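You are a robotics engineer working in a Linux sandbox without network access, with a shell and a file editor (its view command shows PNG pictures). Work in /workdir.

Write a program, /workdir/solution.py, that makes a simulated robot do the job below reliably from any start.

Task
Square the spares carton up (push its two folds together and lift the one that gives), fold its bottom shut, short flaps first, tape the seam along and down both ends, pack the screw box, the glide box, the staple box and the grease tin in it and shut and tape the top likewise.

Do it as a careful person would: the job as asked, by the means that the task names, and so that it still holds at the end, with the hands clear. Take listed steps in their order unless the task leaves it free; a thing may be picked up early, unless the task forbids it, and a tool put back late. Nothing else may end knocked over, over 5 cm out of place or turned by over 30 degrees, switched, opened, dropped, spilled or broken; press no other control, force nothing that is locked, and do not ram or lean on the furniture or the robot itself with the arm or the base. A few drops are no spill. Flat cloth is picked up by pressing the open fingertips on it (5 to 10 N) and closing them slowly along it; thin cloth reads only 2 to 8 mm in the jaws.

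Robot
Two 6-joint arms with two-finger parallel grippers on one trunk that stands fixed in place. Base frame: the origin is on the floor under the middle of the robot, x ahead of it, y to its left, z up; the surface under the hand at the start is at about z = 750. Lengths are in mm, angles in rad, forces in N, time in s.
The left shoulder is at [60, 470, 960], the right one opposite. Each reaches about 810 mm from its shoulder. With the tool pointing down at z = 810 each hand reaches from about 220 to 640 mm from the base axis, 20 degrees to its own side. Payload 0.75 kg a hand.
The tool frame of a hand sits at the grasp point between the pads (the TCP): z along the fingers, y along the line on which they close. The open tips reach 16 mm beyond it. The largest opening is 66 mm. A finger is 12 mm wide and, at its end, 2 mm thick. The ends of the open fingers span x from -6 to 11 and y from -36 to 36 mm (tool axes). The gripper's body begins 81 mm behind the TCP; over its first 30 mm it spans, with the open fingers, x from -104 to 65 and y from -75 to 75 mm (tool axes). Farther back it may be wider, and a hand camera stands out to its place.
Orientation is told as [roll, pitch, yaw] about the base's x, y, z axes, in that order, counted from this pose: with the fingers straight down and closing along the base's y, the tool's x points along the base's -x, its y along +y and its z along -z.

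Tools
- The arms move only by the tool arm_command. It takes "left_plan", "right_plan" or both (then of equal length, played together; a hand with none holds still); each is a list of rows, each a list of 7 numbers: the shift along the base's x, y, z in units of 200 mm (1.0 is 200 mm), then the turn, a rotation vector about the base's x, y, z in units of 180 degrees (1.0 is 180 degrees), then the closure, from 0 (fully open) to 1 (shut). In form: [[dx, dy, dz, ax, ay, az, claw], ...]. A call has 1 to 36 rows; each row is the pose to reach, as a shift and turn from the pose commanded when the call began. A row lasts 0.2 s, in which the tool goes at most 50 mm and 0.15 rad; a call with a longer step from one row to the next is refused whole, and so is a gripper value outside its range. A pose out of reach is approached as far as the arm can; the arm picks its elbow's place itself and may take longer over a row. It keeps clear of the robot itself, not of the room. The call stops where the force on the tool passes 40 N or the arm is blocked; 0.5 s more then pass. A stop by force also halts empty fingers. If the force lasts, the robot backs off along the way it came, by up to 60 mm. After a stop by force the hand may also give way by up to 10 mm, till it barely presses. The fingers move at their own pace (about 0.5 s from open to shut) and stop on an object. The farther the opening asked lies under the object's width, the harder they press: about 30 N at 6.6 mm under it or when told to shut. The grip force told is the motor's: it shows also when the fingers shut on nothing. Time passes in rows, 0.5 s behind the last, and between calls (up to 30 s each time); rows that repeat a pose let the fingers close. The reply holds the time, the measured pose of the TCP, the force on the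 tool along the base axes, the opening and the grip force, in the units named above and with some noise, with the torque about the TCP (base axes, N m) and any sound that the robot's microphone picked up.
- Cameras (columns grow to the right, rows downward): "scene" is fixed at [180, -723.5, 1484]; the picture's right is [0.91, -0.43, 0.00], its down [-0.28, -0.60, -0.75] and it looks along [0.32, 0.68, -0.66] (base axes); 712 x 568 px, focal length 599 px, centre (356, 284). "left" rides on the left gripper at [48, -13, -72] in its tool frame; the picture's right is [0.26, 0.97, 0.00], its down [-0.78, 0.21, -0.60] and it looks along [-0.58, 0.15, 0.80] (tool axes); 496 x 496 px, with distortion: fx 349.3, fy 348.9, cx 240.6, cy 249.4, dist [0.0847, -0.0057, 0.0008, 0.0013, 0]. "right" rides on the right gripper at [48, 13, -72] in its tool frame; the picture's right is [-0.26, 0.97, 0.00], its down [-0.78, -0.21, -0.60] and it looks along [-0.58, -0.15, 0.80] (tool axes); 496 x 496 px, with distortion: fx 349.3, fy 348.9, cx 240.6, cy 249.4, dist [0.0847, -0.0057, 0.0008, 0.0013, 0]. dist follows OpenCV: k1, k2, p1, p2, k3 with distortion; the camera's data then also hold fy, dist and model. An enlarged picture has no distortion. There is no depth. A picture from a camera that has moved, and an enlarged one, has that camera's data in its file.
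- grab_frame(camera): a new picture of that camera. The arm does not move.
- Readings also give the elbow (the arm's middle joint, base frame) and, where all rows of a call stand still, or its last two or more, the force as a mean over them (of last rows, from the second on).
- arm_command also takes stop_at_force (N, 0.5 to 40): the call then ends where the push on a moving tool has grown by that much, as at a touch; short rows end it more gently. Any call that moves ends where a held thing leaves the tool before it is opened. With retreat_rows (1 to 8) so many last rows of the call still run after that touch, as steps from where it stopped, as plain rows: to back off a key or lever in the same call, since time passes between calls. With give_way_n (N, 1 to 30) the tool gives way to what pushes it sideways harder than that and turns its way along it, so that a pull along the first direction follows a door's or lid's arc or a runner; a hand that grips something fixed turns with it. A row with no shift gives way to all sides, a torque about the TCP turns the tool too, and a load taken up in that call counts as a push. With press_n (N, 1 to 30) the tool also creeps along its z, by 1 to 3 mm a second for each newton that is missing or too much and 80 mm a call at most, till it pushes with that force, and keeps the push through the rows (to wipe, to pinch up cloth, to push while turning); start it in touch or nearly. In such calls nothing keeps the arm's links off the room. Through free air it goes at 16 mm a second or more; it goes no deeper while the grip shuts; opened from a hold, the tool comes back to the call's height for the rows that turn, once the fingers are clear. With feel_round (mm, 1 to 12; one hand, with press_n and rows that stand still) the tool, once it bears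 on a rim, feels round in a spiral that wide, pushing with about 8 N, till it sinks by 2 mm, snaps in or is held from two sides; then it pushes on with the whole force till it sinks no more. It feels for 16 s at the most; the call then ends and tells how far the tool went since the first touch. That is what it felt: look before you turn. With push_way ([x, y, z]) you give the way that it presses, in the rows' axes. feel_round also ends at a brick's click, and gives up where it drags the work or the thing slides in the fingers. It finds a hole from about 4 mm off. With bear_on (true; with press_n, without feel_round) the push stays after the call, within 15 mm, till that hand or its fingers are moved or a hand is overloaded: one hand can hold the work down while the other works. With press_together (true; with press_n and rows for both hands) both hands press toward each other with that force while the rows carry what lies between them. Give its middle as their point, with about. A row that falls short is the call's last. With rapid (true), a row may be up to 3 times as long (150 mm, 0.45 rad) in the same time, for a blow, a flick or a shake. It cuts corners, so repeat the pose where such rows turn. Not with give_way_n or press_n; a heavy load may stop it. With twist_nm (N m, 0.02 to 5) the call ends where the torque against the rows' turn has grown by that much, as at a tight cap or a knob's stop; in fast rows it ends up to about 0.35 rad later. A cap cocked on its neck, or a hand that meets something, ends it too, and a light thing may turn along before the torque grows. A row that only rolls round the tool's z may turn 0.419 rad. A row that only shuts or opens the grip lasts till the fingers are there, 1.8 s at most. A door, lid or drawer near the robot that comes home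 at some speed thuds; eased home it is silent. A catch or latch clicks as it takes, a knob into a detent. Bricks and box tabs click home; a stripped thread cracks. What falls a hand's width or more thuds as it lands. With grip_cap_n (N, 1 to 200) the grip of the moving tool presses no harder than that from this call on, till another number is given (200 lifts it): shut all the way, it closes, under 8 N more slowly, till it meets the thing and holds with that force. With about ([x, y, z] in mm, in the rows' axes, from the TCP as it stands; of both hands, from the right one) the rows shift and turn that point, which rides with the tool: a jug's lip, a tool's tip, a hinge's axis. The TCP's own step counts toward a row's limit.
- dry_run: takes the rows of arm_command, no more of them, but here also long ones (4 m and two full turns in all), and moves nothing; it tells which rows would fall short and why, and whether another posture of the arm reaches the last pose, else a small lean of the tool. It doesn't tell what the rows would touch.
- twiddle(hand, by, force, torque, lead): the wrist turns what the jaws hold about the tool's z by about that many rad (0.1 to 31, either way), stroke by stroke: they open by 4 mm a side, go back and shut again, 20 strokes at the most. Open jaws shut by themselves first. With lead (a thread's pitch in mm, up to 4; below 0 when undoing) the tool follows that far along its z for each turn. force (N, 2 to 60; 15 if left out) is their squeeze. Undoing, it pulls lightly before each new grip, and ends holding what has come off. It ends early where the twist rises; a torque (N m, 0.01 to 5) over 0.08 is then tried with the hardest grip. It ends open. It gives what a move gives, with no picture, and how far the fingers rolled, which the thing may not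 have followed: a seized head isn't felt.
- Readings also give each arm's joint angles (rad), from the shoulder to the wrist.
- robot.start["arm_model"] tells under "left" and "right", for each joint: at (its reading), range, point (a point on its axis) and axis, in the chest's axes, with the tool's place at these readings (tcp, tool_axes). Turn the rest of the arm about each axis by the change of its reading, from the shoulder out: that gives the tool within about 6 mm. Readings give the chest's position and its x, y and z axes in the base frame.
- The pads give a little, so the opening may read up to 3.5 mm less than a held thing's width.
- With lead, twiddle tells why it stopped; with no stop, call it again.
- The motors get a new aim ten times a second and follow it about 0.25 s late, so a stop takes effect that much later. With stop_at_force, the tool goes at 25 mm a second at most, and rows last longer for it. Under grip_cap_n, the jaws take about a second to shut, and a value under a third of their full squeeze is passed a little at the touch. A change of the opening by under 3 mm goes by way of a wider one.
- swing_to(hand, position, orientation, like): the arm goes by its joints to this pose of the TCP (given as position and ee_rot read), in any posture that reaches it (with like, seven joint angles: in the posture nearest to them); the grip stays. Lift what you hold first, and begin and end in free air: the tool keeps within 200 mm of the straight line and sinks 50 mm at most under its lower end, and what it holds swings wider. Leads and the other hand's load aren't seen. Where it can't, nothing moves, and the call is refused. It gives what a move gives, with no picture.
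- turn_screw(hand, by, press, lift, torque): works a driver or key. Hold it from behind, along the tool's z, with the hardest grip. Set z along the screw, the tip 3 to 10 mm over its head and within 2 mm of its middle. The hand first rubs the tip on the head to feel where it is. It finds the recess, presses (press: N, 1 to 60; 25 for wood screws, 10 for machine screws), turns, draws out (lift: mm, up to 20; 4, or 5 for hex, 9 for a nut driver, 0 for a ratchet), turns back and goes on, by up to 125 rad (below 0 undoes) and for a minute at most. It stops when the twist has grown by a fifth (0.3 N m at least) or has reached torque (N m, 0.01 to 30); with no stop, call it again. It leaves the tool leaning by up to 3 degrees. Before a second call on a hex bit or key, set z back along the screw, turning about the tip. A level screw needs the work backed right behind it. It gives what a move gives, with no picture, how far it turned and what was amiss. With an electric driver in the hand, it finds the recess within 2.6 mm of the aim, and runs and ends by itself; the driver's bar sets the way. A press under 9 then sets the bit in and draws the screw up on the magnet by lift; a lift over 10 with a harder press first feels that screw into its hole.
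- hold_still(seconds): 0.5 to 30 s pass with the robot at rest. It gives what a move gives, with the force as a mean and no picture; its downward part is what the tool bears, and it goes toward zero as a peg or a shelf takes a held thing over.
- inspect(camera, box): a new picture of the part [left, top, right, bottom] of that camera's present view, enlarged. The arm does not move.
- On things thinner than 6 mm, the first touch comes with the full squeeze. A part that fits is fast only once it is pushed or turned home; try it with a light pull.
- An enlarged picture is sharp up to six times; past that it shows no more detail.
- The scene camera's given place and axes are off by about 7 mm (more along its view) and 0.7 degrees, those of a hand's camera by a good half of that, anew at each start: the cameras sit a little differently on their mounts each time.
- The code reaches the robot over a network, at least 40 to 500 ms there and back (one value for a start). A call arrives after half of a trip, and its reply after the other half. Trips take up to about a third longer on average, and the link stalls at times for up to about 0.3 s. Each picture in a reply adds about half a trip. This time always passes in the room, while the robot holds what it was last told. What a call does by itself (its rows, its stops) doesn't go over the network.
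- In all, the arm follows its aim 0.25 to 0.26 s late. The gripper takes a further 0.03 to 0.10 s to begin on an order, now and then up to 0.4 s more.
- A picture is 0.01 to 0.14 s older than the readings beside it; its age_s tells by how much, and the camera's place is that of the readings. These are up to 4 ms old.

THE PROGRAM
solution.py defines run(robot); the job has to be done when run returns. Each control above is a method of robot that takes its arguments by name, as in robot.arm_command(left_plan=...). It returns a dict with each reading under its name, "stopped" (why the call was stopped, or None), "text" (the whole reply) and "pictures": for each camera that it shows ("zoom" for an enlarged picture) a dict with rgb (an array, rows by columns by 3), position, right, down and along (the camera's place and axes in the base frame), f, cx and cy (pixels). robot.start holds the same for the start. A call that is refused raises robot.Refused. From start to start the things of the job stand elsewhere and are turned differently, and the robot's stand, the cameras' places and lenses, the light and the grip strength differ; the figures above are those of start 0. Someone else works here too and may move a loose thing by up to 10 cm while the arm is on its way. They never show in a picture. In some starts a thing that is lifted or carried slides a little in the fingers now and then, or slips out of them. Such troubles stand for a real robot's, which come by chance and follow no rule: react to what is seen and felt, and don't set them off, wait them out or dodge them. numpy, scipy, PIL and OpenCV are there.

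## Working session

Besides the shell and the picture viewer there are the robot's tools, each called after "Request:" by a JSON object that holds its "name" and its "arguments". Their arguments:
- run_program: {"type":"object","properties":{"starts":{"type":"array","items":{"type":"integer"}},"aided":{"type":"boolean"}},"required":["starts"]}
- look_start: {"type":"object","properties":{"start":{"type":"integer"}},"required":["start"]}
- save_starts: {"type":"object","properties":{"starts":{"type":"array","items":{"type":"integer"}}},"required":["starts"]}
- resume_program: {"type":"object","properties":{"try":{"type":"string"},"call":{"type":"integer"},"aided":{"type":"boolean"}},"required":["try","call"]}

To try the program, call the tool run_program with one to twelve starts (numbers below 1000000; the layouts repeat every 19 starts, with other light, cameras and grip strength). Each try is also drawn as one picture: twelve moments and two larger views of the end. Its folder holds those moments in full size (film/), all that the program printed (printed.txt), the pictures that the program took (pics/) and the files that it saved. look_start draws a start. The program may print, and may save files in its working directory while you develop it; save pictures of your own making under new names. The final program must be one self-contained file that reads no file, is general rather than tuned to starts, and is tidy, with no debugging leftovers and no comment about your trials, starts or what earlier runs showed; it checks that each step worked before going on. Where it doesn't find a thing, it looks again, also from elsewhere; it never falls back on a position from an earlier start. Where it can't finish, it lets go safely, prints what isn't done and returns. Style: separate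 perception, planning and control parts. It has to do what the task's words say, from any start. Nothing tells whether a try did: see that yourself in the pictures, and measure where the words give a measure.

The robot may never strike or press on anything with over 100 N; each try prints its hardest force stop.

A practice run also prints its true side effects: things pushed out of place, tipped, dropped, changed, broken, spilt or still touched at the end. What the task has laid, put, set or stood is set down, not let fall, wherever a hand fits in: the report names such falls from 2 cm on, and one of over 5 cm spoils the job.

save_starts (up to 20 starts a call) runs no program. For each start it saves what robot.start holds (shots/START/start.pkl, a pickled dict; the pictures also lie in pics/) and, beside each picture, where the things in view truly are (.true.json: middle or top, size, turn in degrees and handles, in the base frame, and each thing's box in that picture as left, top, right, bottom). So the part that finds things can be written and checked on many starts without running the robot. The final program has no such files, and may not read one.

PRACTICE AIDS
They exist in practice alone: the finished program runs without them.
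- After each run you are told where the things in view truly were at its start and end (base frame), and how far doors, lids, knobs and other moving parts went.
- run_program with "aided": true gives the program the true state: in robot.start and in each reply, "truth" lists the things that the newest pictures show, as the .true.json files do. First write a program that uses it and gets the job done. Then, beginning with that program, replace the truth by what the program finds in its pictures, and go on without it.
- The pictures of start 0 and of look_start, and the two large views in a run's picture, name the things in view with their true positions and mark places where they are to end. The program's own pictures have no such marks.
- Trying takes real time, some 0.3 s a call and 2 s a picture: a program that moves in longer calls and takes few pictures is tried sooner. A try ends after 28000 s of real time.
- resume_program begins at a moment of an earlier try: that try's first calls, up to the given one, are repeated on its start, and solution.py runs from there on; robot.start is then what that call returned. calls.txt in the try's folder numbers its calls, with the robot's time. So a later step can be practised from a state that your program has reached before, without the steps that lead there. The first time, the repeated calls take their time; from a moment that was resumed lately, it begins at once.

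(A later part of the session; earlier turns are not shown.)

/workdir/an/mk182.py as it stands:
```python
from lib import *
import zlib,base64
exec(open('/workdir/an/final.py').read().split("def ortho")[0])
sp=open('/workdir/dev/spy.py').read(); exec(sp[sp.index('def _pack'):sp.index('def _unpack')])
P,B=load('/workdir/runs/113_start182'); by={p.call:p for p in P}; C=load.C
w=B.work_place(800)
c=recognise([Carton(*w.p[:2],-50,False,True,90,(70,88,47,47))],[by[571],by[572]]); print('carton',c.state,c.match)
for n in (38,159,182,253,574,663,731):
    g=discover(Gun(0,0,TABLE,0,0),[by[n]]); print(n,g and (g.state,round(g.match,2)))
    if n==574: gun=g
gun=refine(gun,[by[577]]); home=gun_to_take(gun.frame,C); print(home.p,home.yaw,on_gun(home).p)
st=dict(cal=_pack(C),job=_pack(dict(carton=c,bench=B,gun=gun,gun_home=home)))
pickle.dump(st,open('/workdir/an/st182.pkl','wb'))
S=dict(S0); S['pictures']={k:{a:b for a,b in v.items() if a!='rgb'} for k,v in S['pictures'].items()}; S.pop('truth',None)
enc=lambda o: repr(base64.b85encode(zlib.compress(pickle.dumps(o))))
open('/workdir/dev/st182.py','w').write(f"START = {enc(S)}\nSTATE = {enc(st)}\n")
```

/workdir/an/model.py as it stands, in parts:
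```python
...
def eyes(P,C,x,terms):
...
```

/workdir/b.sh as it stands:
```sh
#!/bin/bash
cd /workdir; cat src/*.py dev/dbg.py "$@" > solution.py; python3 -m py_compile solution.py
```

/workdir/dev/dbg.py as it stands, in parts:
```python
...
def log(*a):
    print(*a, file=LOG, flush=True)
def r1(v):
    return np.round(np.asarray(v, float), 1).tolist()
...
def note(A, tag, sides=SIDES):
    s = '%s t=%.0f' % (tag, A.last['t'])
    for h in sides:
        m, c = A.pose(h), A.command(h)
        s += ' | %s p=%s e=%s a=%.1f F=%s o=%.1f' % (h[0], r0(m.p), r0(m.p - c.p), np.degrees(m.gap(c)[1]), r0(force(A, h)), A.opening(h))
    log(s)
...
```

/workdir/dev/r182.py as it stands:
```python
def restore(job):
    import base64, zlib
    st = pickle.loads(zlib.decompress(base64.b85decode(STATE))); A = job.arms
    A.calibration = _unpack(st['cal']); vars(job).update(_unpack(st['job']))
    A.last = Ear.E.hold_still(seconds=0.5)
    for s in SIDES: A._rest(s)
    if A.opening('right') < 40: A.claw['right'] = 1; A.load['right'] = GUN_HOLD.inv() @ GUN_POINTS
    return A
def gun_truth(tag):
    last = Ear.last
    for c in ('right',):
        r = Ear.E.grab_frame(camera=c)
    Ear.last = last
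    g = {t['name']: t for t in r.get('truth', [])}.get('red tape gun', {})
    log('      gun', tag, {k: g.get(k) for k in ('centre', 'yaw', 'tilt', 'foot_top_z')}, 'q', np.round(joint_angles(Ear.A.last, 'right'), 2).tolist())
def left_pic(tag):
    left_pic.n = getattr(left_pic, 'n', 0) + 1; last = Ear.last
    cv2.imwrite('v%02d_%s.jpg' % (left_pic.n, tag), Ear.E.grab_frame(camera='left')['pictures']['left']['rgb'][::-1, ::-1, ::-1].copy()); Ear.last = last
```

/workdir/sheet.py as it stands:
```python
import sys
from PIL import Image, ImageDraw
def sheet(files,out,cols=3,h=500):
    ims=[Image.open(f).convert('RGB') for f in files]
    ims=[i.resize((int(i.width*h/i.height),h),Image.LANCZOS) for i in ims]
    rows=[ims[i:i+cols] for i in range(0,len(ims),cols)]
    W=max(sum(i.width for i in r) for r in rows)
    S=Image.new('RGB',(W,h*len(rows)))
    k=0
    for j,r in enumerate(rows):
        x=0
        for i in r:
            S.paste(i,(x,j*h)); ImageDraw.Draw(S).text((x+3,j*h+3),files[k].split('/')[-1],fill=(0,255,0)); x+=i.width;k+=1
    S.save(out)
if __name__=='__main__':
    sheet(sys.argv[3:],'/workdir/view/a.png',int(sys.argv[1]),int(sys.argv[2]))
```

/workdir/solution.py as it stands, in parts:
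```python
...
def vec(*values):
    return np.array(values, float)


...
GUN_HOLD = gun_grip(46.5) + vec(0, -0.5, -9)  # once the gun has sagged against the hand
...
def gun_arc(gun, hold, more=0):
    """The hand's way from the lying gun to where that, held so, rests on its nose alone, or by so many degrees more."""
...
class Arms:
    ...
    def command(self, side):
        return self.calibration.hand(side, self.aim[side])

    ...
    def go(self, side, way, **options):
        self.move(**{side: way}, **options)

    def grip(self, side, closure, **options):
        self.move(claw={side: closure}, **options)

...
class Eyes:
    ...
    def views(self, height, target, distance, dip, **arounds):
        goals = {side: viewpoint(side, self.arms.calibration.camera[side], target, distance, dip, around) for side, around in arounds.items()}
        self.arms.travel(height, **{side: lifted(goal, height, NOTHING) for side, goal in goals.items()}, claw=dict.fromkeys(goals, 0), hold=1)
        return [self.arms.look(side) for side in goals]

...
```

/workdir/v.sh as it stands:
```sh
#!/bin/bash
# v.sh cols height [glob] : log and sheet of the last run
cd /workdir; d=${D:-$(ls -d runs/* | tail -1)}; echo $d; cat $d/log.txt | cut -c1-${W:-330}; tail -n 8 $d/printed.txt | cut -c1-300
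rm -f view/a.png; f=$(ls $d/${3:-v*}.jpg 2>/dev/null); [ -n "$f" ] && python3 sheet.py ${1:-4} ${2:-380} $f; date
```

View /workdir/view/tapes119.png

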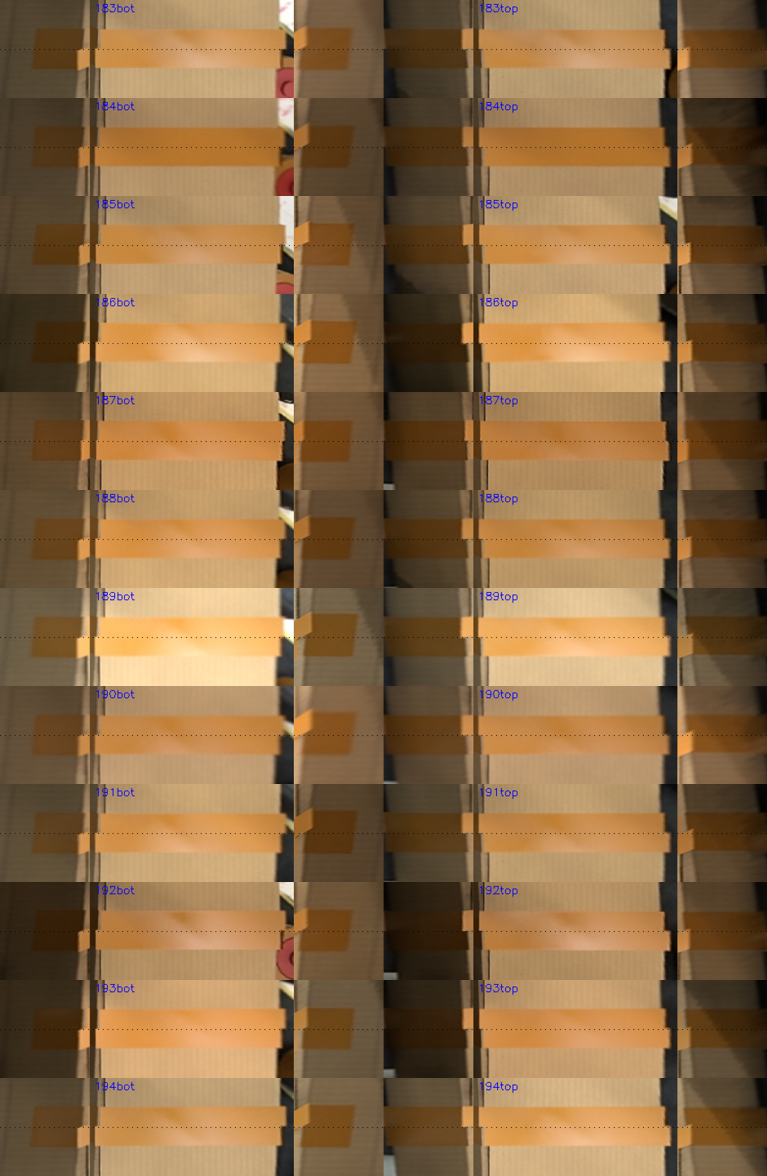

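View /workdir/view/inside119.png

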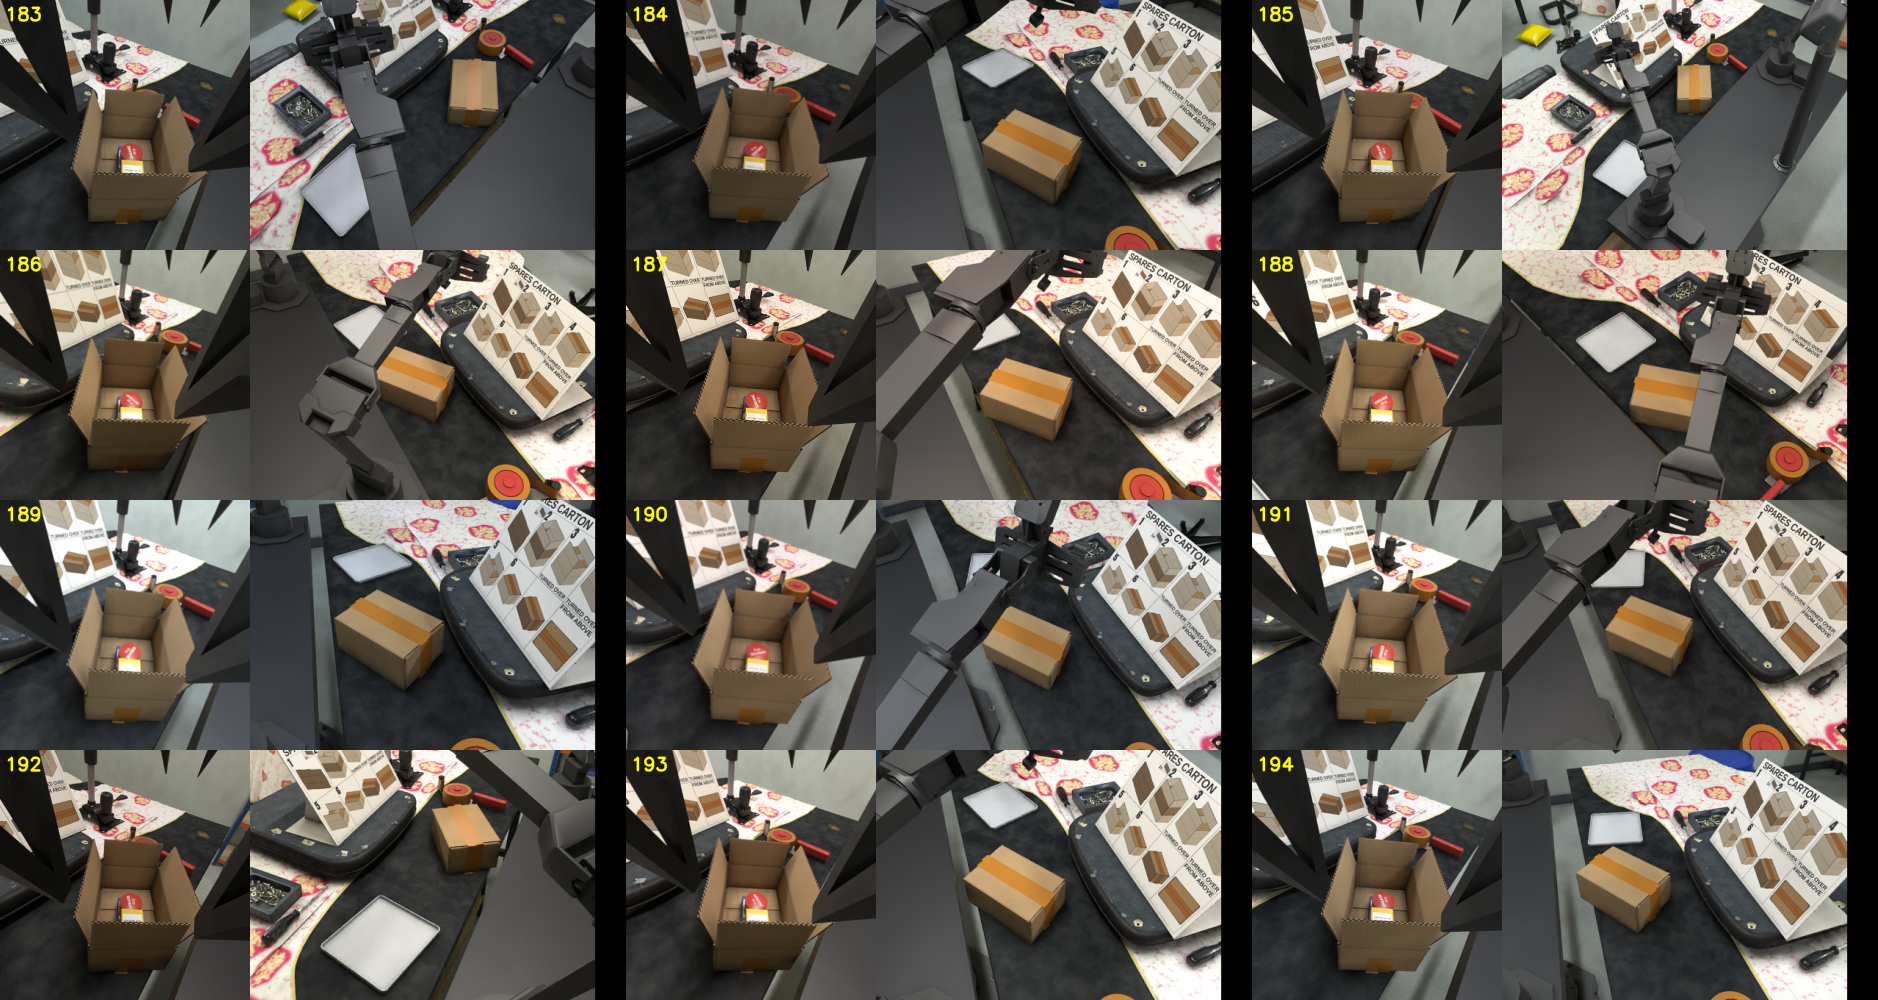

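```bash
cd /workdir && python3 - <<'E'
s=open('an/mk182.py').read().replace('113_start182','119_start184').replace('182.p','184.p').replace('by[571],by[572]','by[161],by[162]').replace('False,True,90,(70,','False,False,90,(88,').replace('(38,159,182,253,574,663,731)','(164,201)').replace('n==574','n==164').replace('by[577]','by[168]')
open('an/mk184.py','w').write(s)
E
./py an/mk184.py; cat > /tmp/w.py <<'E'
SNAP = False
def main(job):
    A = restore(job); note(A, 'start', ['right']); gun_truth('')
    job.eyes.views(job.height, job.gun_home @ vec(-60, 30, 30), 480, 32, left=-10)
    grip, *way = gun_arc(job.gun_home, GUN_HOLD, 6); off = A.command('right').p - grip.p; log('off', r1(off))
    try:
        for i, pose in enumerate(way + [way[-1] + 55 * Z]):
            A.go('right', pose + off, step=15); note(A, 'w%d' % i, ['right']); gun_truth('')
            if i in (3, 5): left_pic('w%d' % i)
    except Trouble as e:
        note(A, 'stop', ['right']); gun_truth('stop'); left_pic('stop')
E
./b.sh dev/spy.py dev/st184.py dev/r182.py /tmp/w.py
```

```text
carton [ 370.74 -163.53  748.05  -51.32   87.09   87.9    87.86   47.46   45.51] 0.918851992066618
164 (array([ 493.  , -469.53,  749.55,    0.02,   -1.06]), np.float64(0.86))
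201 (array([ 487.33, -466.6 ,  749.72,    3.03,   -1.4 ]), np.float64(0.84))
[ 600.75 -511.58  776.85] 5.0218422938692395 [ 398.63 -496.21  772.85]
```

Request:
{"name": "resume_program", "arguments": {"try": "119_start184", "call": 142, "aided": true}}

```text
start 184: the program ran to its end; ended at 309 s after 22 calls; force stops 0; side effects: tape gun is still touched; picture: runs/120_start184/film.png
truly, at the start (base frame, mm): spares carton middle [434.0, -67.0, 752.0], turned -83.0 degrees; screw box middle [504.0, 346.0, 771.0], turned 114.0 degrees; spares carton inside top [392.0, -72.0, 828.0], turned -83.0 degrees; glide box middle [372.0, 388.0, 781.0], turned 114.0 degrees; staple box middle [465.0, 429.0, 768.0], turned 114.0 degrees; grease tin middle [409.0, 304.0, 774.0], turned 114.0 degrees; spares carton left bottom flap middle [348.0, -43.0, 758.0], turned to 0.0 degrees (shut 90.0, open 0.0); spares carton front bottom flap middle [348.0, -78.0, 752.0], turned to 0.0 degrees (shut 90.0, open 0.0); spares carton left wall middle [429.0, -32.0, 758.0], turned to 2.0 degrees (shut 90.0, open 0.0); spares carton back bottom flap middle [367.0, -227.0, 761.0], turned to 0.0 degrees (shut 90.0, open 0.0); spares carton left top flap middle [511.0, -22.0, 758.0], turned to 0.0 degrees (shut 90.0, open 0.0); picking tray middle [438.0, 367.0, 757.0], turned 114.0 degrees; spares carton front top flap middle [520.0, -56.0, 752.0], turned to 0.0 degrees (shut 90.0, open 0.0); spares carton back wall middle [453.0, -216.0, 761.0], turned to 178.0 degrees (shut 90.0, open 0.0); spares carton right bottom flap middle [375.0, -261.0, 754.0], turned to -0.0 degrees (shut 90.0, open 0.0); spares carton right wall middle [457.0, -251.0, 754.0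], turned to 2.0 degrees (shut 90.0, open 0.0)
truly, at the end (base frame, mm): spares carton middle [312.0, -211.0, 874.0], turned -51.0 degrees; screw box middle [504.0, 346.0, 771.0], turned 114.0 degrees; glide box middle [372.0, 388.0, 781.0], turned 114.0 degrees; staple box middle [465.0, 429.0, 768.0], turned 114.0 degrees; grease tin middle [409.0, 304.0, 774.0], turned 114.0 degrees; red tape gun middle [524.0, -471.0, 925.0], turned 0.0 degrees; spares carton back bottom flap middle [414.0, -138.0, 948.0], turned to 47.3 degrees (shut 90.0, open 0.0); spares carton left bottom flap middle [327.0, -109.0, 919.0], turned to 89.0 degrees (shut 90.0, open 0.0); spares carton front bottom flap middle [334.0, -194.0, 948.0], turned to 46.8 degrees (shut 90.0, open 0.0); spares carton back wall middle [436.0, -120.0, 874.0], turned to 92.6 degrees (shut 90.0, open 0.0); spares carton right bottom flap middle [422.0, -222.0, 919.0], turned to 88.9 degrees (shut 90.0, open 0.0); spares carton right wall middle [444.0, -253.0, 874.0], turned to 87.4 degrees (shut 90.0, open 0.0); spares carton back top flap middle [435.0, -121.0, 788.0], turned to 1.6 degrees (shut 90.0, open 0.0); spares carton front top flap middle [313.0, -210.0, 788.0], turned to 1.3 degrees (shut 90.0, open 0.0); spares carton right top flap middle [444.0, -253.0, 792.0], turned to -0.0 degrees (shut 90.0, open 0.0); tension knob middle [764.0, -589.0, 846.0], turned to 720.0 degrees (shut 0.0, open 2160.0)
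truly, parts that move: spares carton left bottom flap turns from 90 (shut) to 0 (open) degrees: 0 at the start, 0 to 157.8 on the way, 89 at the end; spares carton front bottom flap turns from 90 (shut) to 0 (open) degrees: 0 at the start, 0 to 90.3 on the way, 46.8 at the end; spares carton left wall turns from 90 (shut) to 0 (open) degrees: 2 at the start, 2 to 135 on the way, 87.4 at the end; spares carton back bottom flap turns from 90 (shut) to 0 (open) degrees: 0 at the start, 0 to 90.3 on the way, 47.3 at the end; spares carton left top flap turns from 90 (shut) to 0 (open) degrees: 0 at the start, 0 to 0 on the way, 0 at the end; spares carton front top flap turns from 90 (shut) to 0 (open) degrees: 0 at the start, 0 to 8.8 on the way, 1.3 at the end; spares carton back wall turns from 90 (shut) to 0 (open) degrees: 178 at the start, 45 to 178 on the way, 92.6 at the end; spares carton right bottom flap turns from 90 (shut) to 0 (open) degrees: -0 at the start, -0 to 158 on the way, 88.9 at the end
```

```bash
cd /workdir && cat old/src_119/*.py > solution.py; W=110 ./v.sh 2 560
```

```text
runs/120_start184
start t=295 | r p=397,-495,770 e=0,0,0 a=0.0 F=1,0,6 o=22.8
      gun  {'centre': [459.0, -479.0, 779.0], 'yaw': -1.0, 'tilt': 0, 'foot_top_z': [750.0, 808.0]} q [-0.08, 
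off [-2.0, 0.9, -3.1]
w0 t=301 | r p=399,-497,791 e=-2,-2,-4 a=1.8 F=-2,-2,-12 o=22.4
      gun  {'centre': [462.0, -478.0, 791.0], 'yaw': 1.0, 'tilt': 10, 'foot_top_z': [736.0, 845.0]} q [-0.08, 
w1 t=302 | r p=406,-497,815 e=-3,-3,-4 a=1.5 F=-4,0,-11 o=22.6
      gun  {'centre': [468.0, -478.0, 808.0], 'yaw': 1.0, 'tilt': 16, 'foot_top_z': [736.0, 881.0]} q [-0.07, 
w2 t=304 | r p=416,-495,838 e=-4,-2,-4 a=1.4 F=-8,-1,-9 o=22.9
      gun  {'centre': [477.0, -477.0, 825.0], 'yaw': 0.0, 'tilt': 22, 'foot_top_z': [736.0, 914.0]} q [-0.07, 
w3 t=305 | r p=430,-494,861 e=-3,-1,-2 a=1.5 F=-10,-1,-5 o=22.8
      gun  {'centre': [488.0, -475.0, 842.0], 'yaw': 0.0, 'tilt': 30, 'foot_top_z': [735.0, 949.0]} q [-0.06, 
w4 t=306 | r p=446,-492,882 e=-3,-1,-1 a=1.2 F=-19,0,2 o=22.9
      gun  {'centre': [501.0, -474.0, 857.0], 'yaw': -1.0, 'tilt': 38, 'foot_top_z': [735.0, 979.0]} q [-0.05,
w5 t=307 | r p=456,-491,894 e=-10,-2,-7 a=3.4 F=-27,1,2 o=22.6
      gun  {'centre': [510.0, -473.0, 865.0], 'yaw': -2.0, 'tilt': 42, 'foot_top_z': [736.0, 994.0]} q [-0.04,
w6 t=308 | r p=469,-490,951 e=3,0,-4 a=0.7 F=3,0,-12 o=22.2
      gun  {'centre': [524.0, -471.0, 925.0], 'yaw': 0.0, 'tilt': 39, 'foot_top_z': [799.0, 1050.0]} q [-0.04,
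END t=308 c=22
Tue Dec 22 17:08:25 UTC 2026
```

View /workdir/view/a.png

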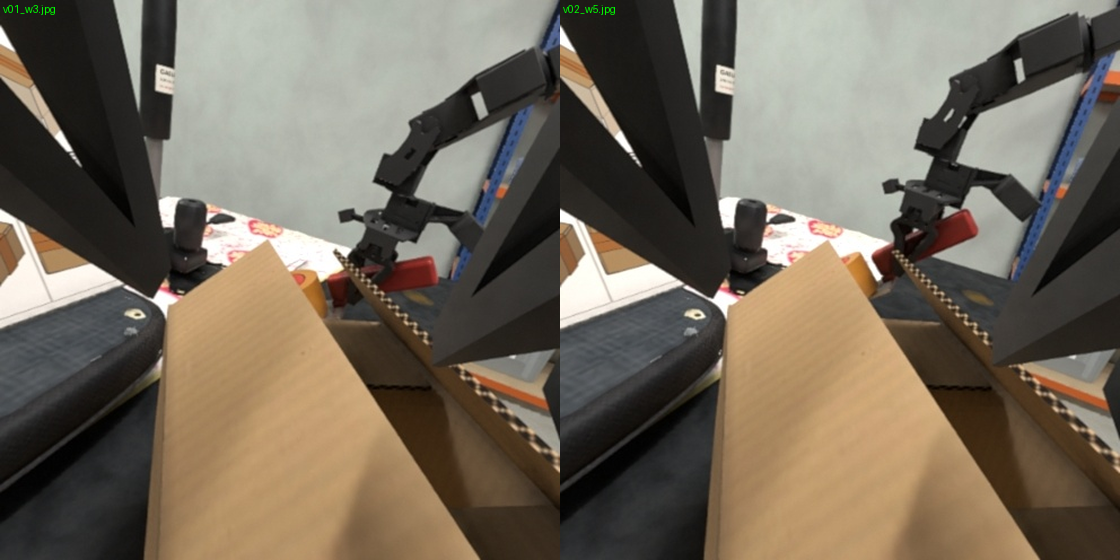

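```bash
cd /workdir; cmp <(cat src/*.py) solution.py && echo same; wc -l src/*.py; grep -n "gun_arc" src/*.py
```

```text
same
  184 src/a_geometry.py
  220 src/b_camera.py
  344 src/c_things.py
   49 src/e_ways.py
  350 src/f_plan.py
  157 src/g_arms.py
   68 src/h_eyes.py
  240 src/i_moves.py
  271 src/j_job.py
 1883 total
src/f_plan.py:220:def gun_arc(gun, hold, more=0):
src/i_moves.py:153:    grip, *way = gun_arc(gun, GUN_HOLD, 6)
src/i_moves.py:178:    way = gun_arc(gun, hold)[::-1]
```

```bash
cd /workdir; cat src/i_moves.py
```

```text
# ======================================================================================
# Control: the moves. Height is that of the free air, and box is the standing carton's pose.
# ======================================================================================

def meet_folds(arms, height, folds, higher):
    """Feels for the table beside the folds, and sets the fingertips at their hinges. Gives the commands in the carton's frame."""
    arms.travel(height, folds.left(folds.LEFT - 14, 60), folds.right(folds.RIGHT + 14, 60), claw={'left': 1, 'right': 0})
    arms.move(folds.left(folds.LEFT - 14, 20), folds.right(folds.RIGHT + 14, 20), step=20)
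    arms.touch_down(18, left=folds.left(folds.LEFT - 14, 7.5), right=folds.right(folds.RIGHT + 14, 6.7))
    folds.floor = {'left': (arms.pose('left') @ folds.left_tip)[2] - TABLE - 1.5, 'right': (arms.pose('right') @ folds.RIGHT_TIP)[2] - TABLE - 0.7}
    arms.move(folds.left(folds.LEFT - 14, 12), folds.right(folds.RIGHT + 14, 20), step=10)
    if max(folds.floor.values()) > 4.5:
        raise Trouble('a finger has come down on something other than the table')
    arms.track(folds.left(folds.LEFT - 7, 2.8), folds.right(folds.RIGHT + 7, 9 + higher), again=4, tol=0.9, gain=0.7, step=5)
    arms.move(arms.command('left') + 7 * folds.along, arms.command('right') - 7 * folds.along, step=3)
    return [folds.flat.inv() @ arms.command(side) for side in SIDES]


def lift_fold(arms, folds, left, right):
    """Pushes the folds together, slides the carton clear of what stands behind it, and lifts the right fold."""
    push = 15.0
    arms.together([folds.pinching(left, right, force) for force in np.linspace(0, 9, 5)], step=8, hold=1)
    arms.together([folds.pinching(left, right, 9, 0, folds.flat.toward(folds.goal, share) + rise * Z)
                   for share, rise in ((0.1, 2), (0.4, 3), (0.7, 3), (1, 2), (1, 0))], step=7)
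    folds.flat = folds.goal
    arms.together([folds.pinching(left, right, force) for force in (11, 13, push)], step=8, hold=2)
    flat = folds.span(arms.pose('left'), arms.pose('right'))
    if flat[0] > folds.RIGHT - folds.LEFT - 12:
        arms.together([folds.pinching(left, right, push, rise) for rise in (3, 6, 9, 12, 16, 22, 30, 38, 46, 54, 62)], step=9, hold=1)
        change = folds.span(arms.pose('left'), arms.pose('right')) - flat
        if change[2] > 52 and -8 < change[0] + WIDTH - math.sqrt(max(WIDTH ** 2 - (change[2] + 5) ** 2, 0)) < 4.5:
            return
        arms.together([folds.pinching(left, right, push, rise) for rise in (30, 8)], step=9)
    arms.together([folds.pinching(left, right, force) for force in (push / 2, 0)]
                  + [(folds.flat @ (left + vec(-15, 0, 5)), folds.flat @ (right + vec(15, 0, 5)))], step=9)
    raise Trouble('the fold has not given')


def meet_corners(arms, height, folds, angle):
    """Puts the fingers back on a carton that has stayed half open."""
    left, right = folds.left(folds.LEFT, 4), folds.corner(angle, 0, rise=-4)
    arms.travel(height, left - 14 * folds.along + 25 * Z, right + 20 * folds.along + 25 * Z, claw={'left': 1, 'right': 0})
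    arms.track(left - 8 * folds.along, right + 10 * folds.along, again=2, step=10)


def overbend(arms, folds, first):
    """Takes the end walls from this angle far past square, since they spring back."""
    pushes = [(angle, np.interp(angle, (28, 70), (13, 4.5))) for angle in np.r_[np.arange(first, 77, 4), 78]]
    arms.together([(pushing('left', folds.left(folds.LEFT, 3, max(0, angle - 40) / 4), push * folds.along, folds.left_tip),
                    folds.corner(angle, push)) for angle, push in pushes], step=10)
    arms.go('right', [folds.corner(78, 5, press) for press in (6, 11, 15)], step=4, hold=1)
    arms.go('left', [folds.left(folds.LEFT - 20, 40, 10), folds.left(folds.LEFT - 150, 230, 10)])
    arms.go('right', [folds.corner(angle, np.interp(angle, (90, 115), (5, 2)), np.interp(angle, (100, 125), (15, 6)))
                      for angle in range(81, 136, 3)], step=10, hold=2)
    arms.go('right', [folds.corner(angle, 0, 0, 141 - angle) for angle in range(135, 85, -9)], step=14)


def carry(arms, height, way):
    """Clasps the carton by its end walls and sets it down elsewhere, or rolled over by a quarter."""
    start, end, force = way.start, way.end, 12.0
    arms.travel(height, *(pose + 40 * Z for pose in way.hands(start, 40)), flipped=True, claw=dict.fromkeys(SIDES, 0))
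    arms.together([way.hands(start, 18)])
    arms.track(*way.hands(start, 8), again=1, step=10)
    arms.together([way.pressing(start, f) for f in np.linspace(0, force, 6)], step=8, hold=1)
    if not way.holds(start, arms.pose('left'), arms.pose('right')):
        arms.together([way.hands(start, 0), way.hands(start, 40)], step=14)
        raise Trouble('the carton is not between the hands')
    arms.together([way.pressing(pose, force) for pose in way.over()], step=24, twist=0.09)
    arms.together([way.pressing(pose, force) for pose in way.down()], step=12, hold=1)
    arms.together([way.pressing(end, f) for f in np.linspace(force, 0, 4)] + [way.hands(end, 25)], step=10)
    arms.together([[pose + 50 * Z for pose in way.hands(end, 45)]])


def slide(arms, height, box, goal):
    """Slides the standing carton by its end walls, once folded flaps keep it square."""
    def hands(pose, gap=0, force=0, rise=0):
        return [on_end_wall(pose, side, gap, force) + rise * Z for side in SIDES]

    arms.travel(height, *hands(box, 35, rise=40), claw=dict.fromkeys(SIDES, 0))
    arms.track(*zip(hands(box, 25), hands(box, 8)), again=1, step=14)
    arms.together([hands(box, 0, force) for force in (0, 3, 6, 9)], step=8)
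    arms.together([hands(box.toward(goal, share), 0, 9) for share in np.linspace(0.2, 1, 5)], step=12, hold=1)
    arms.together([hands(goal, 0, force) for force in (6, 3, 0)] + [hands(goal, 25)], step=10)
    arms.move(*hands(goal, 40, rise=50))


def splay_long_flaps(arms, height, carton, angle):
    """Bends both long flaps outward, so that the hand fits between them."""
    box, first = carton.pose, -16 - max(0, carton.flaps[2:].max())
    arms.travel(height, *(inside_long_flap(box, side, first) + 55 * Z for side in SIDES), claw=dict.fromkeys(SIDES, 1))
    arms.track(*([inside_long_flap(box, side, first) + rise * Z for rise in (35, 0)] for side in SIDES))
    arms.move(*([inside_long_flap(box, side, a, np.clip(a / 2, 0, 6)) for a in np.linspace(-8, angle, 7)] for side in SIDES), step=10, hold=1)
    arms.move(*([inside_long_flap(box, side, 20), inside_long_flap(box, side, 0) + 80 * Z] for side in SIDES), step=20)


def fold_short_flaps(arms, height, box, packed):
    """Pushes both short flaps in and pinches them toward their walls, so that they spring back to level.

    Over the stacks there is no room for that: there the left hand stays on its flap."""
    way = [(160, 170, 32), (135, 108, 30), (100, 106, 28), (70, 92, 24), (66, 60, 18), (66, 8, 15)]
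    ways = {side: [on_short_flap(box, side, *point) for point in way] for side in SIDES}
    if packed:
        ways['left'] = [holding_short_flap(box, *point) for point in way[:-1] + [(62, 50, 18)]]
    arms.travel(height, *(ways[side][0] for side in SIDES), claw=dict.fromkeys(SIDES, 0))
    arms.track(*(ways[side][1:] for side in SIDES), step=14)
    if packed:
        arms.go('left', pushing('left', holding_short_flap(box, 62, 46, 18) + arms.lead['left'][:3] * (1, 1, 0), -14 * Z, (3, 33, 16)), step=6)
    sides = SIDES[packed:]
    arms.move(**{side: on_short_flap(box, side, 102, 0, 14, 0) for side in sides}, step=8)
    for closure in (0.68, 0.68, 0):
        with contextlib.suppress(Slip):  # a flap that slides on a pad is taken for a thing that was held
            arms.move(claw=dict.fromkeys(sides, closure))
    arms.move(**{side: [on_short_flap(box, side, *point) for point in ((72, 25, 15), (72, 75, 24), (85, 150, 34))] for side in sides}, step=25)


def fold_long_flaps(arms, height, carton, holding):
    """Bends both at once, so that the pushes cancel, and lets them spring back.

    Where the left hand is holding its short flap, the near long flap goes ahead and takes that one over."""
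    box, first = carton.pose, carton.flaps[2:].min() - 14
    across, leads = box.R[:, 1], dict.fromkeys(SIDES, 0.0)

    def bend(sides, angles):
        for angle in angles:
            force = np.interp(angle - first, (10, 22, 40), (0, 5, 6.5))
            arms.move(**{side: on_long_flap(box + leads[side] * across, side, angle, force) for side in sides}, step=12)
            for side in sides:
                leads[side] += 0.7 * cos(angle) * (on_long_flap(box, side, angle) @ FINGERTIP - arms.pose(side) @ FINGERTIP) @ across

    def begin(*sides):
        outside = {side: on_long_flap(box, side, first) - END[side] * 18 * across for side in sides}
        arms.travel(height, **{side: outside[side] + 50 * Z for side in sides}, claw=dict.fromkeys(sides, 1))
        arms.track(**outside, again=1)
        bend(sides, np.arange(60, first, -7)[::-1])

    if holding:
        begin('right')
        arms.go('left', [holding_short_flap(box, 66, 70, 18), holding_short_flap(box, 85, 160, 32)], step=20)
        begin('left')
    else:
        begin(*SIDES)
    bend(SIDES, (67, 74, 81, 88))
    arms.move(*(on_long_flap(box, side, 35) + 45 * Z for side in SIDES), step=20, hold=1)


def check_grip(arms, side, width):
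    if not width - 5.5 < arms.opening(side) < width + 3:
        raise Slip(f'the {side} hand does not hold it')


def take_gun(arms, gun):
    """From above it, grips the handle lightly and lifts it about the nose, till the handle's end bears on the hand."""
    grip, *way = gun_arc(gun, GUN_HOLD, 6)
    arms.track(right=[grip + 15 * Z, grip], step=12, again=1)
    arms.grip('right', 1, hold=5, grip_cap_n=12)
    check_grip(arms, 'right', 23)
    arms.load['right'] = GUN_HOLD.inv() @ GUN_POINTS
    arms.go('right', [pose + (arms.command('right').p - grip.p) for pose in way + [way[-1] + 55 * Z]], step=15, hold=3)
    arms.grip('right', 1, hold=3, grip_cap_n=200)
    check_grip(arms, 'right', 23)


def lower_by_feel(arms, side):
    """Straight down, till the load meets what is under it. Gives the hand's pose there."""
    hand = arms.pose(side)
    with contextlib.suppress(Trouble):  # the touch stops the move
        arms.go(side, hand + (TABLE + 20 - hand.p[2]) * Z, step=12, stop_at_force=14)
    return arms.pose(side)


def put_gun(arms, gun, hold):
    """From above its place, sets the nose down and lowers the handle about it. A hold that wasn't seen is felt first."""
    if not arms.holds('right'):
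        raise Slip('the tape gun has left the hand')
    if not hold:
        hold = felt_hold(lower_by_feel(arms, 'right'))
        arms.go('right', arms.pose('right') + 40 * Z, step=20)
    way = gun_arc(gun, hold)[::-1]
    arms.track(right=[within_reach('right', way[0] + rise * Z, 595) for rise in (60, 12)], step=20)
    arms.go('right', way[0], step=6)
    arms.grip('right', 1, hold=2, grip_cap_n=12)
    arms.go('right', way[1:], step=12, hold=1)
    arms.grip('right', 0.3, hold=2, grip_cap_n=200)
    arms.go('right', arms.command('right') + 100 * Z, claw={'right': 0})


def hold_down(arms, pose, force):
    """From above, the left fingertips come down on the long flaps and bear on them."""
    arms.track(left=[pose + 60 * Z, pose + 25 * Z], step=14, free=Z)
    arms.go('left', [pushing('left', pose, -f * Z, FINGERTIP) for f in (force / 3, force)], step=12, hold=1)


def roll_along(arms, strip, *ways):
    for way in ways:
        arms.go('right', strip.hands(way), step=12)
        strip.steer(way[-1], arms.pose('right'))


def lay_strip(arms, height, strip):
    """The left hand holds the carton down while the roller pushes on an end wall: first ahead of the gun, and then beside it."""
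    ahead = finger(strip.box, 'left', (25, 0, strip.TOP), 44)
    arms.travel(height, left=ahead + 85 * Z, claw={'left': 0})
    hold_down(arms, ahead, 16)
    roll_along(arms, strip, strip.NEAR[:2], strip.NEAR[1:], strip.UP[:2], strip.UP[1:], strip.OVER, strip.FIRST_HALF[:2], strip.FIRST_HALF[1:])
    beside = finger(strip.box, 'left', (62, 35, strip.TOP), 56, swing=-63)
    arms.go('left', arms.pose('left') + 40 * Z, step=15)
    arms.travel(beside.p[2] + 20, left=beside + strip.box.R @ vec(0, 50, 60), claw={'left': 0.4})
    roll_along(arms, strip, strip.SECOND_HALF[:2], strip.SECOND_HALF[1:])
    hold_down(arms, beside, 14)
    roll_along(arms, strip, strip.ROUND[:-1], strip.ROUND[-2:], strip.DOWN[:2], strip.DOWN[1:], strip.CUT[:2], strip.CUT[1:], strip.AWAY)


def take_item(arms, side, item, hold):
    """From above it."""
    hand = item.pose @ hold
    arms.track(**{side: hand + 24 * Z}, again=1, tol=1.5, step=20)
    arms.track(**{side: hand}, step=12)
    arms.grip(side, 1, hold=2)
    check_grip(arms, side, item.size[1])
    arms.go(side, hand + 70 * Z, step=20)
    check_grip(arms, side, item.size[1])
    arms.load[side] = hold.inv() @ block(item.size)


def set_down(arms, side, hand, *approach):
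    """Lets go once the load is borne. Tells how far above its place that was."""
    arms.track(**{side: [*approach, hand + 14 * Z]}, step=20, free=Z)
    try:
        arms.touch_down(12, **{side: hand + arms.lead[side][:3] + 9 * Z})
    except Trouble:
        if arms.pose(side).p[2] > hand.p[2] + 8:
            raise
    return arms.pose(side).p[2] - hand.p[2]


def release(arms, side, *away):
    arms.grip(side, 0, hold=1)
    arms.go(side, away, step=25)
```

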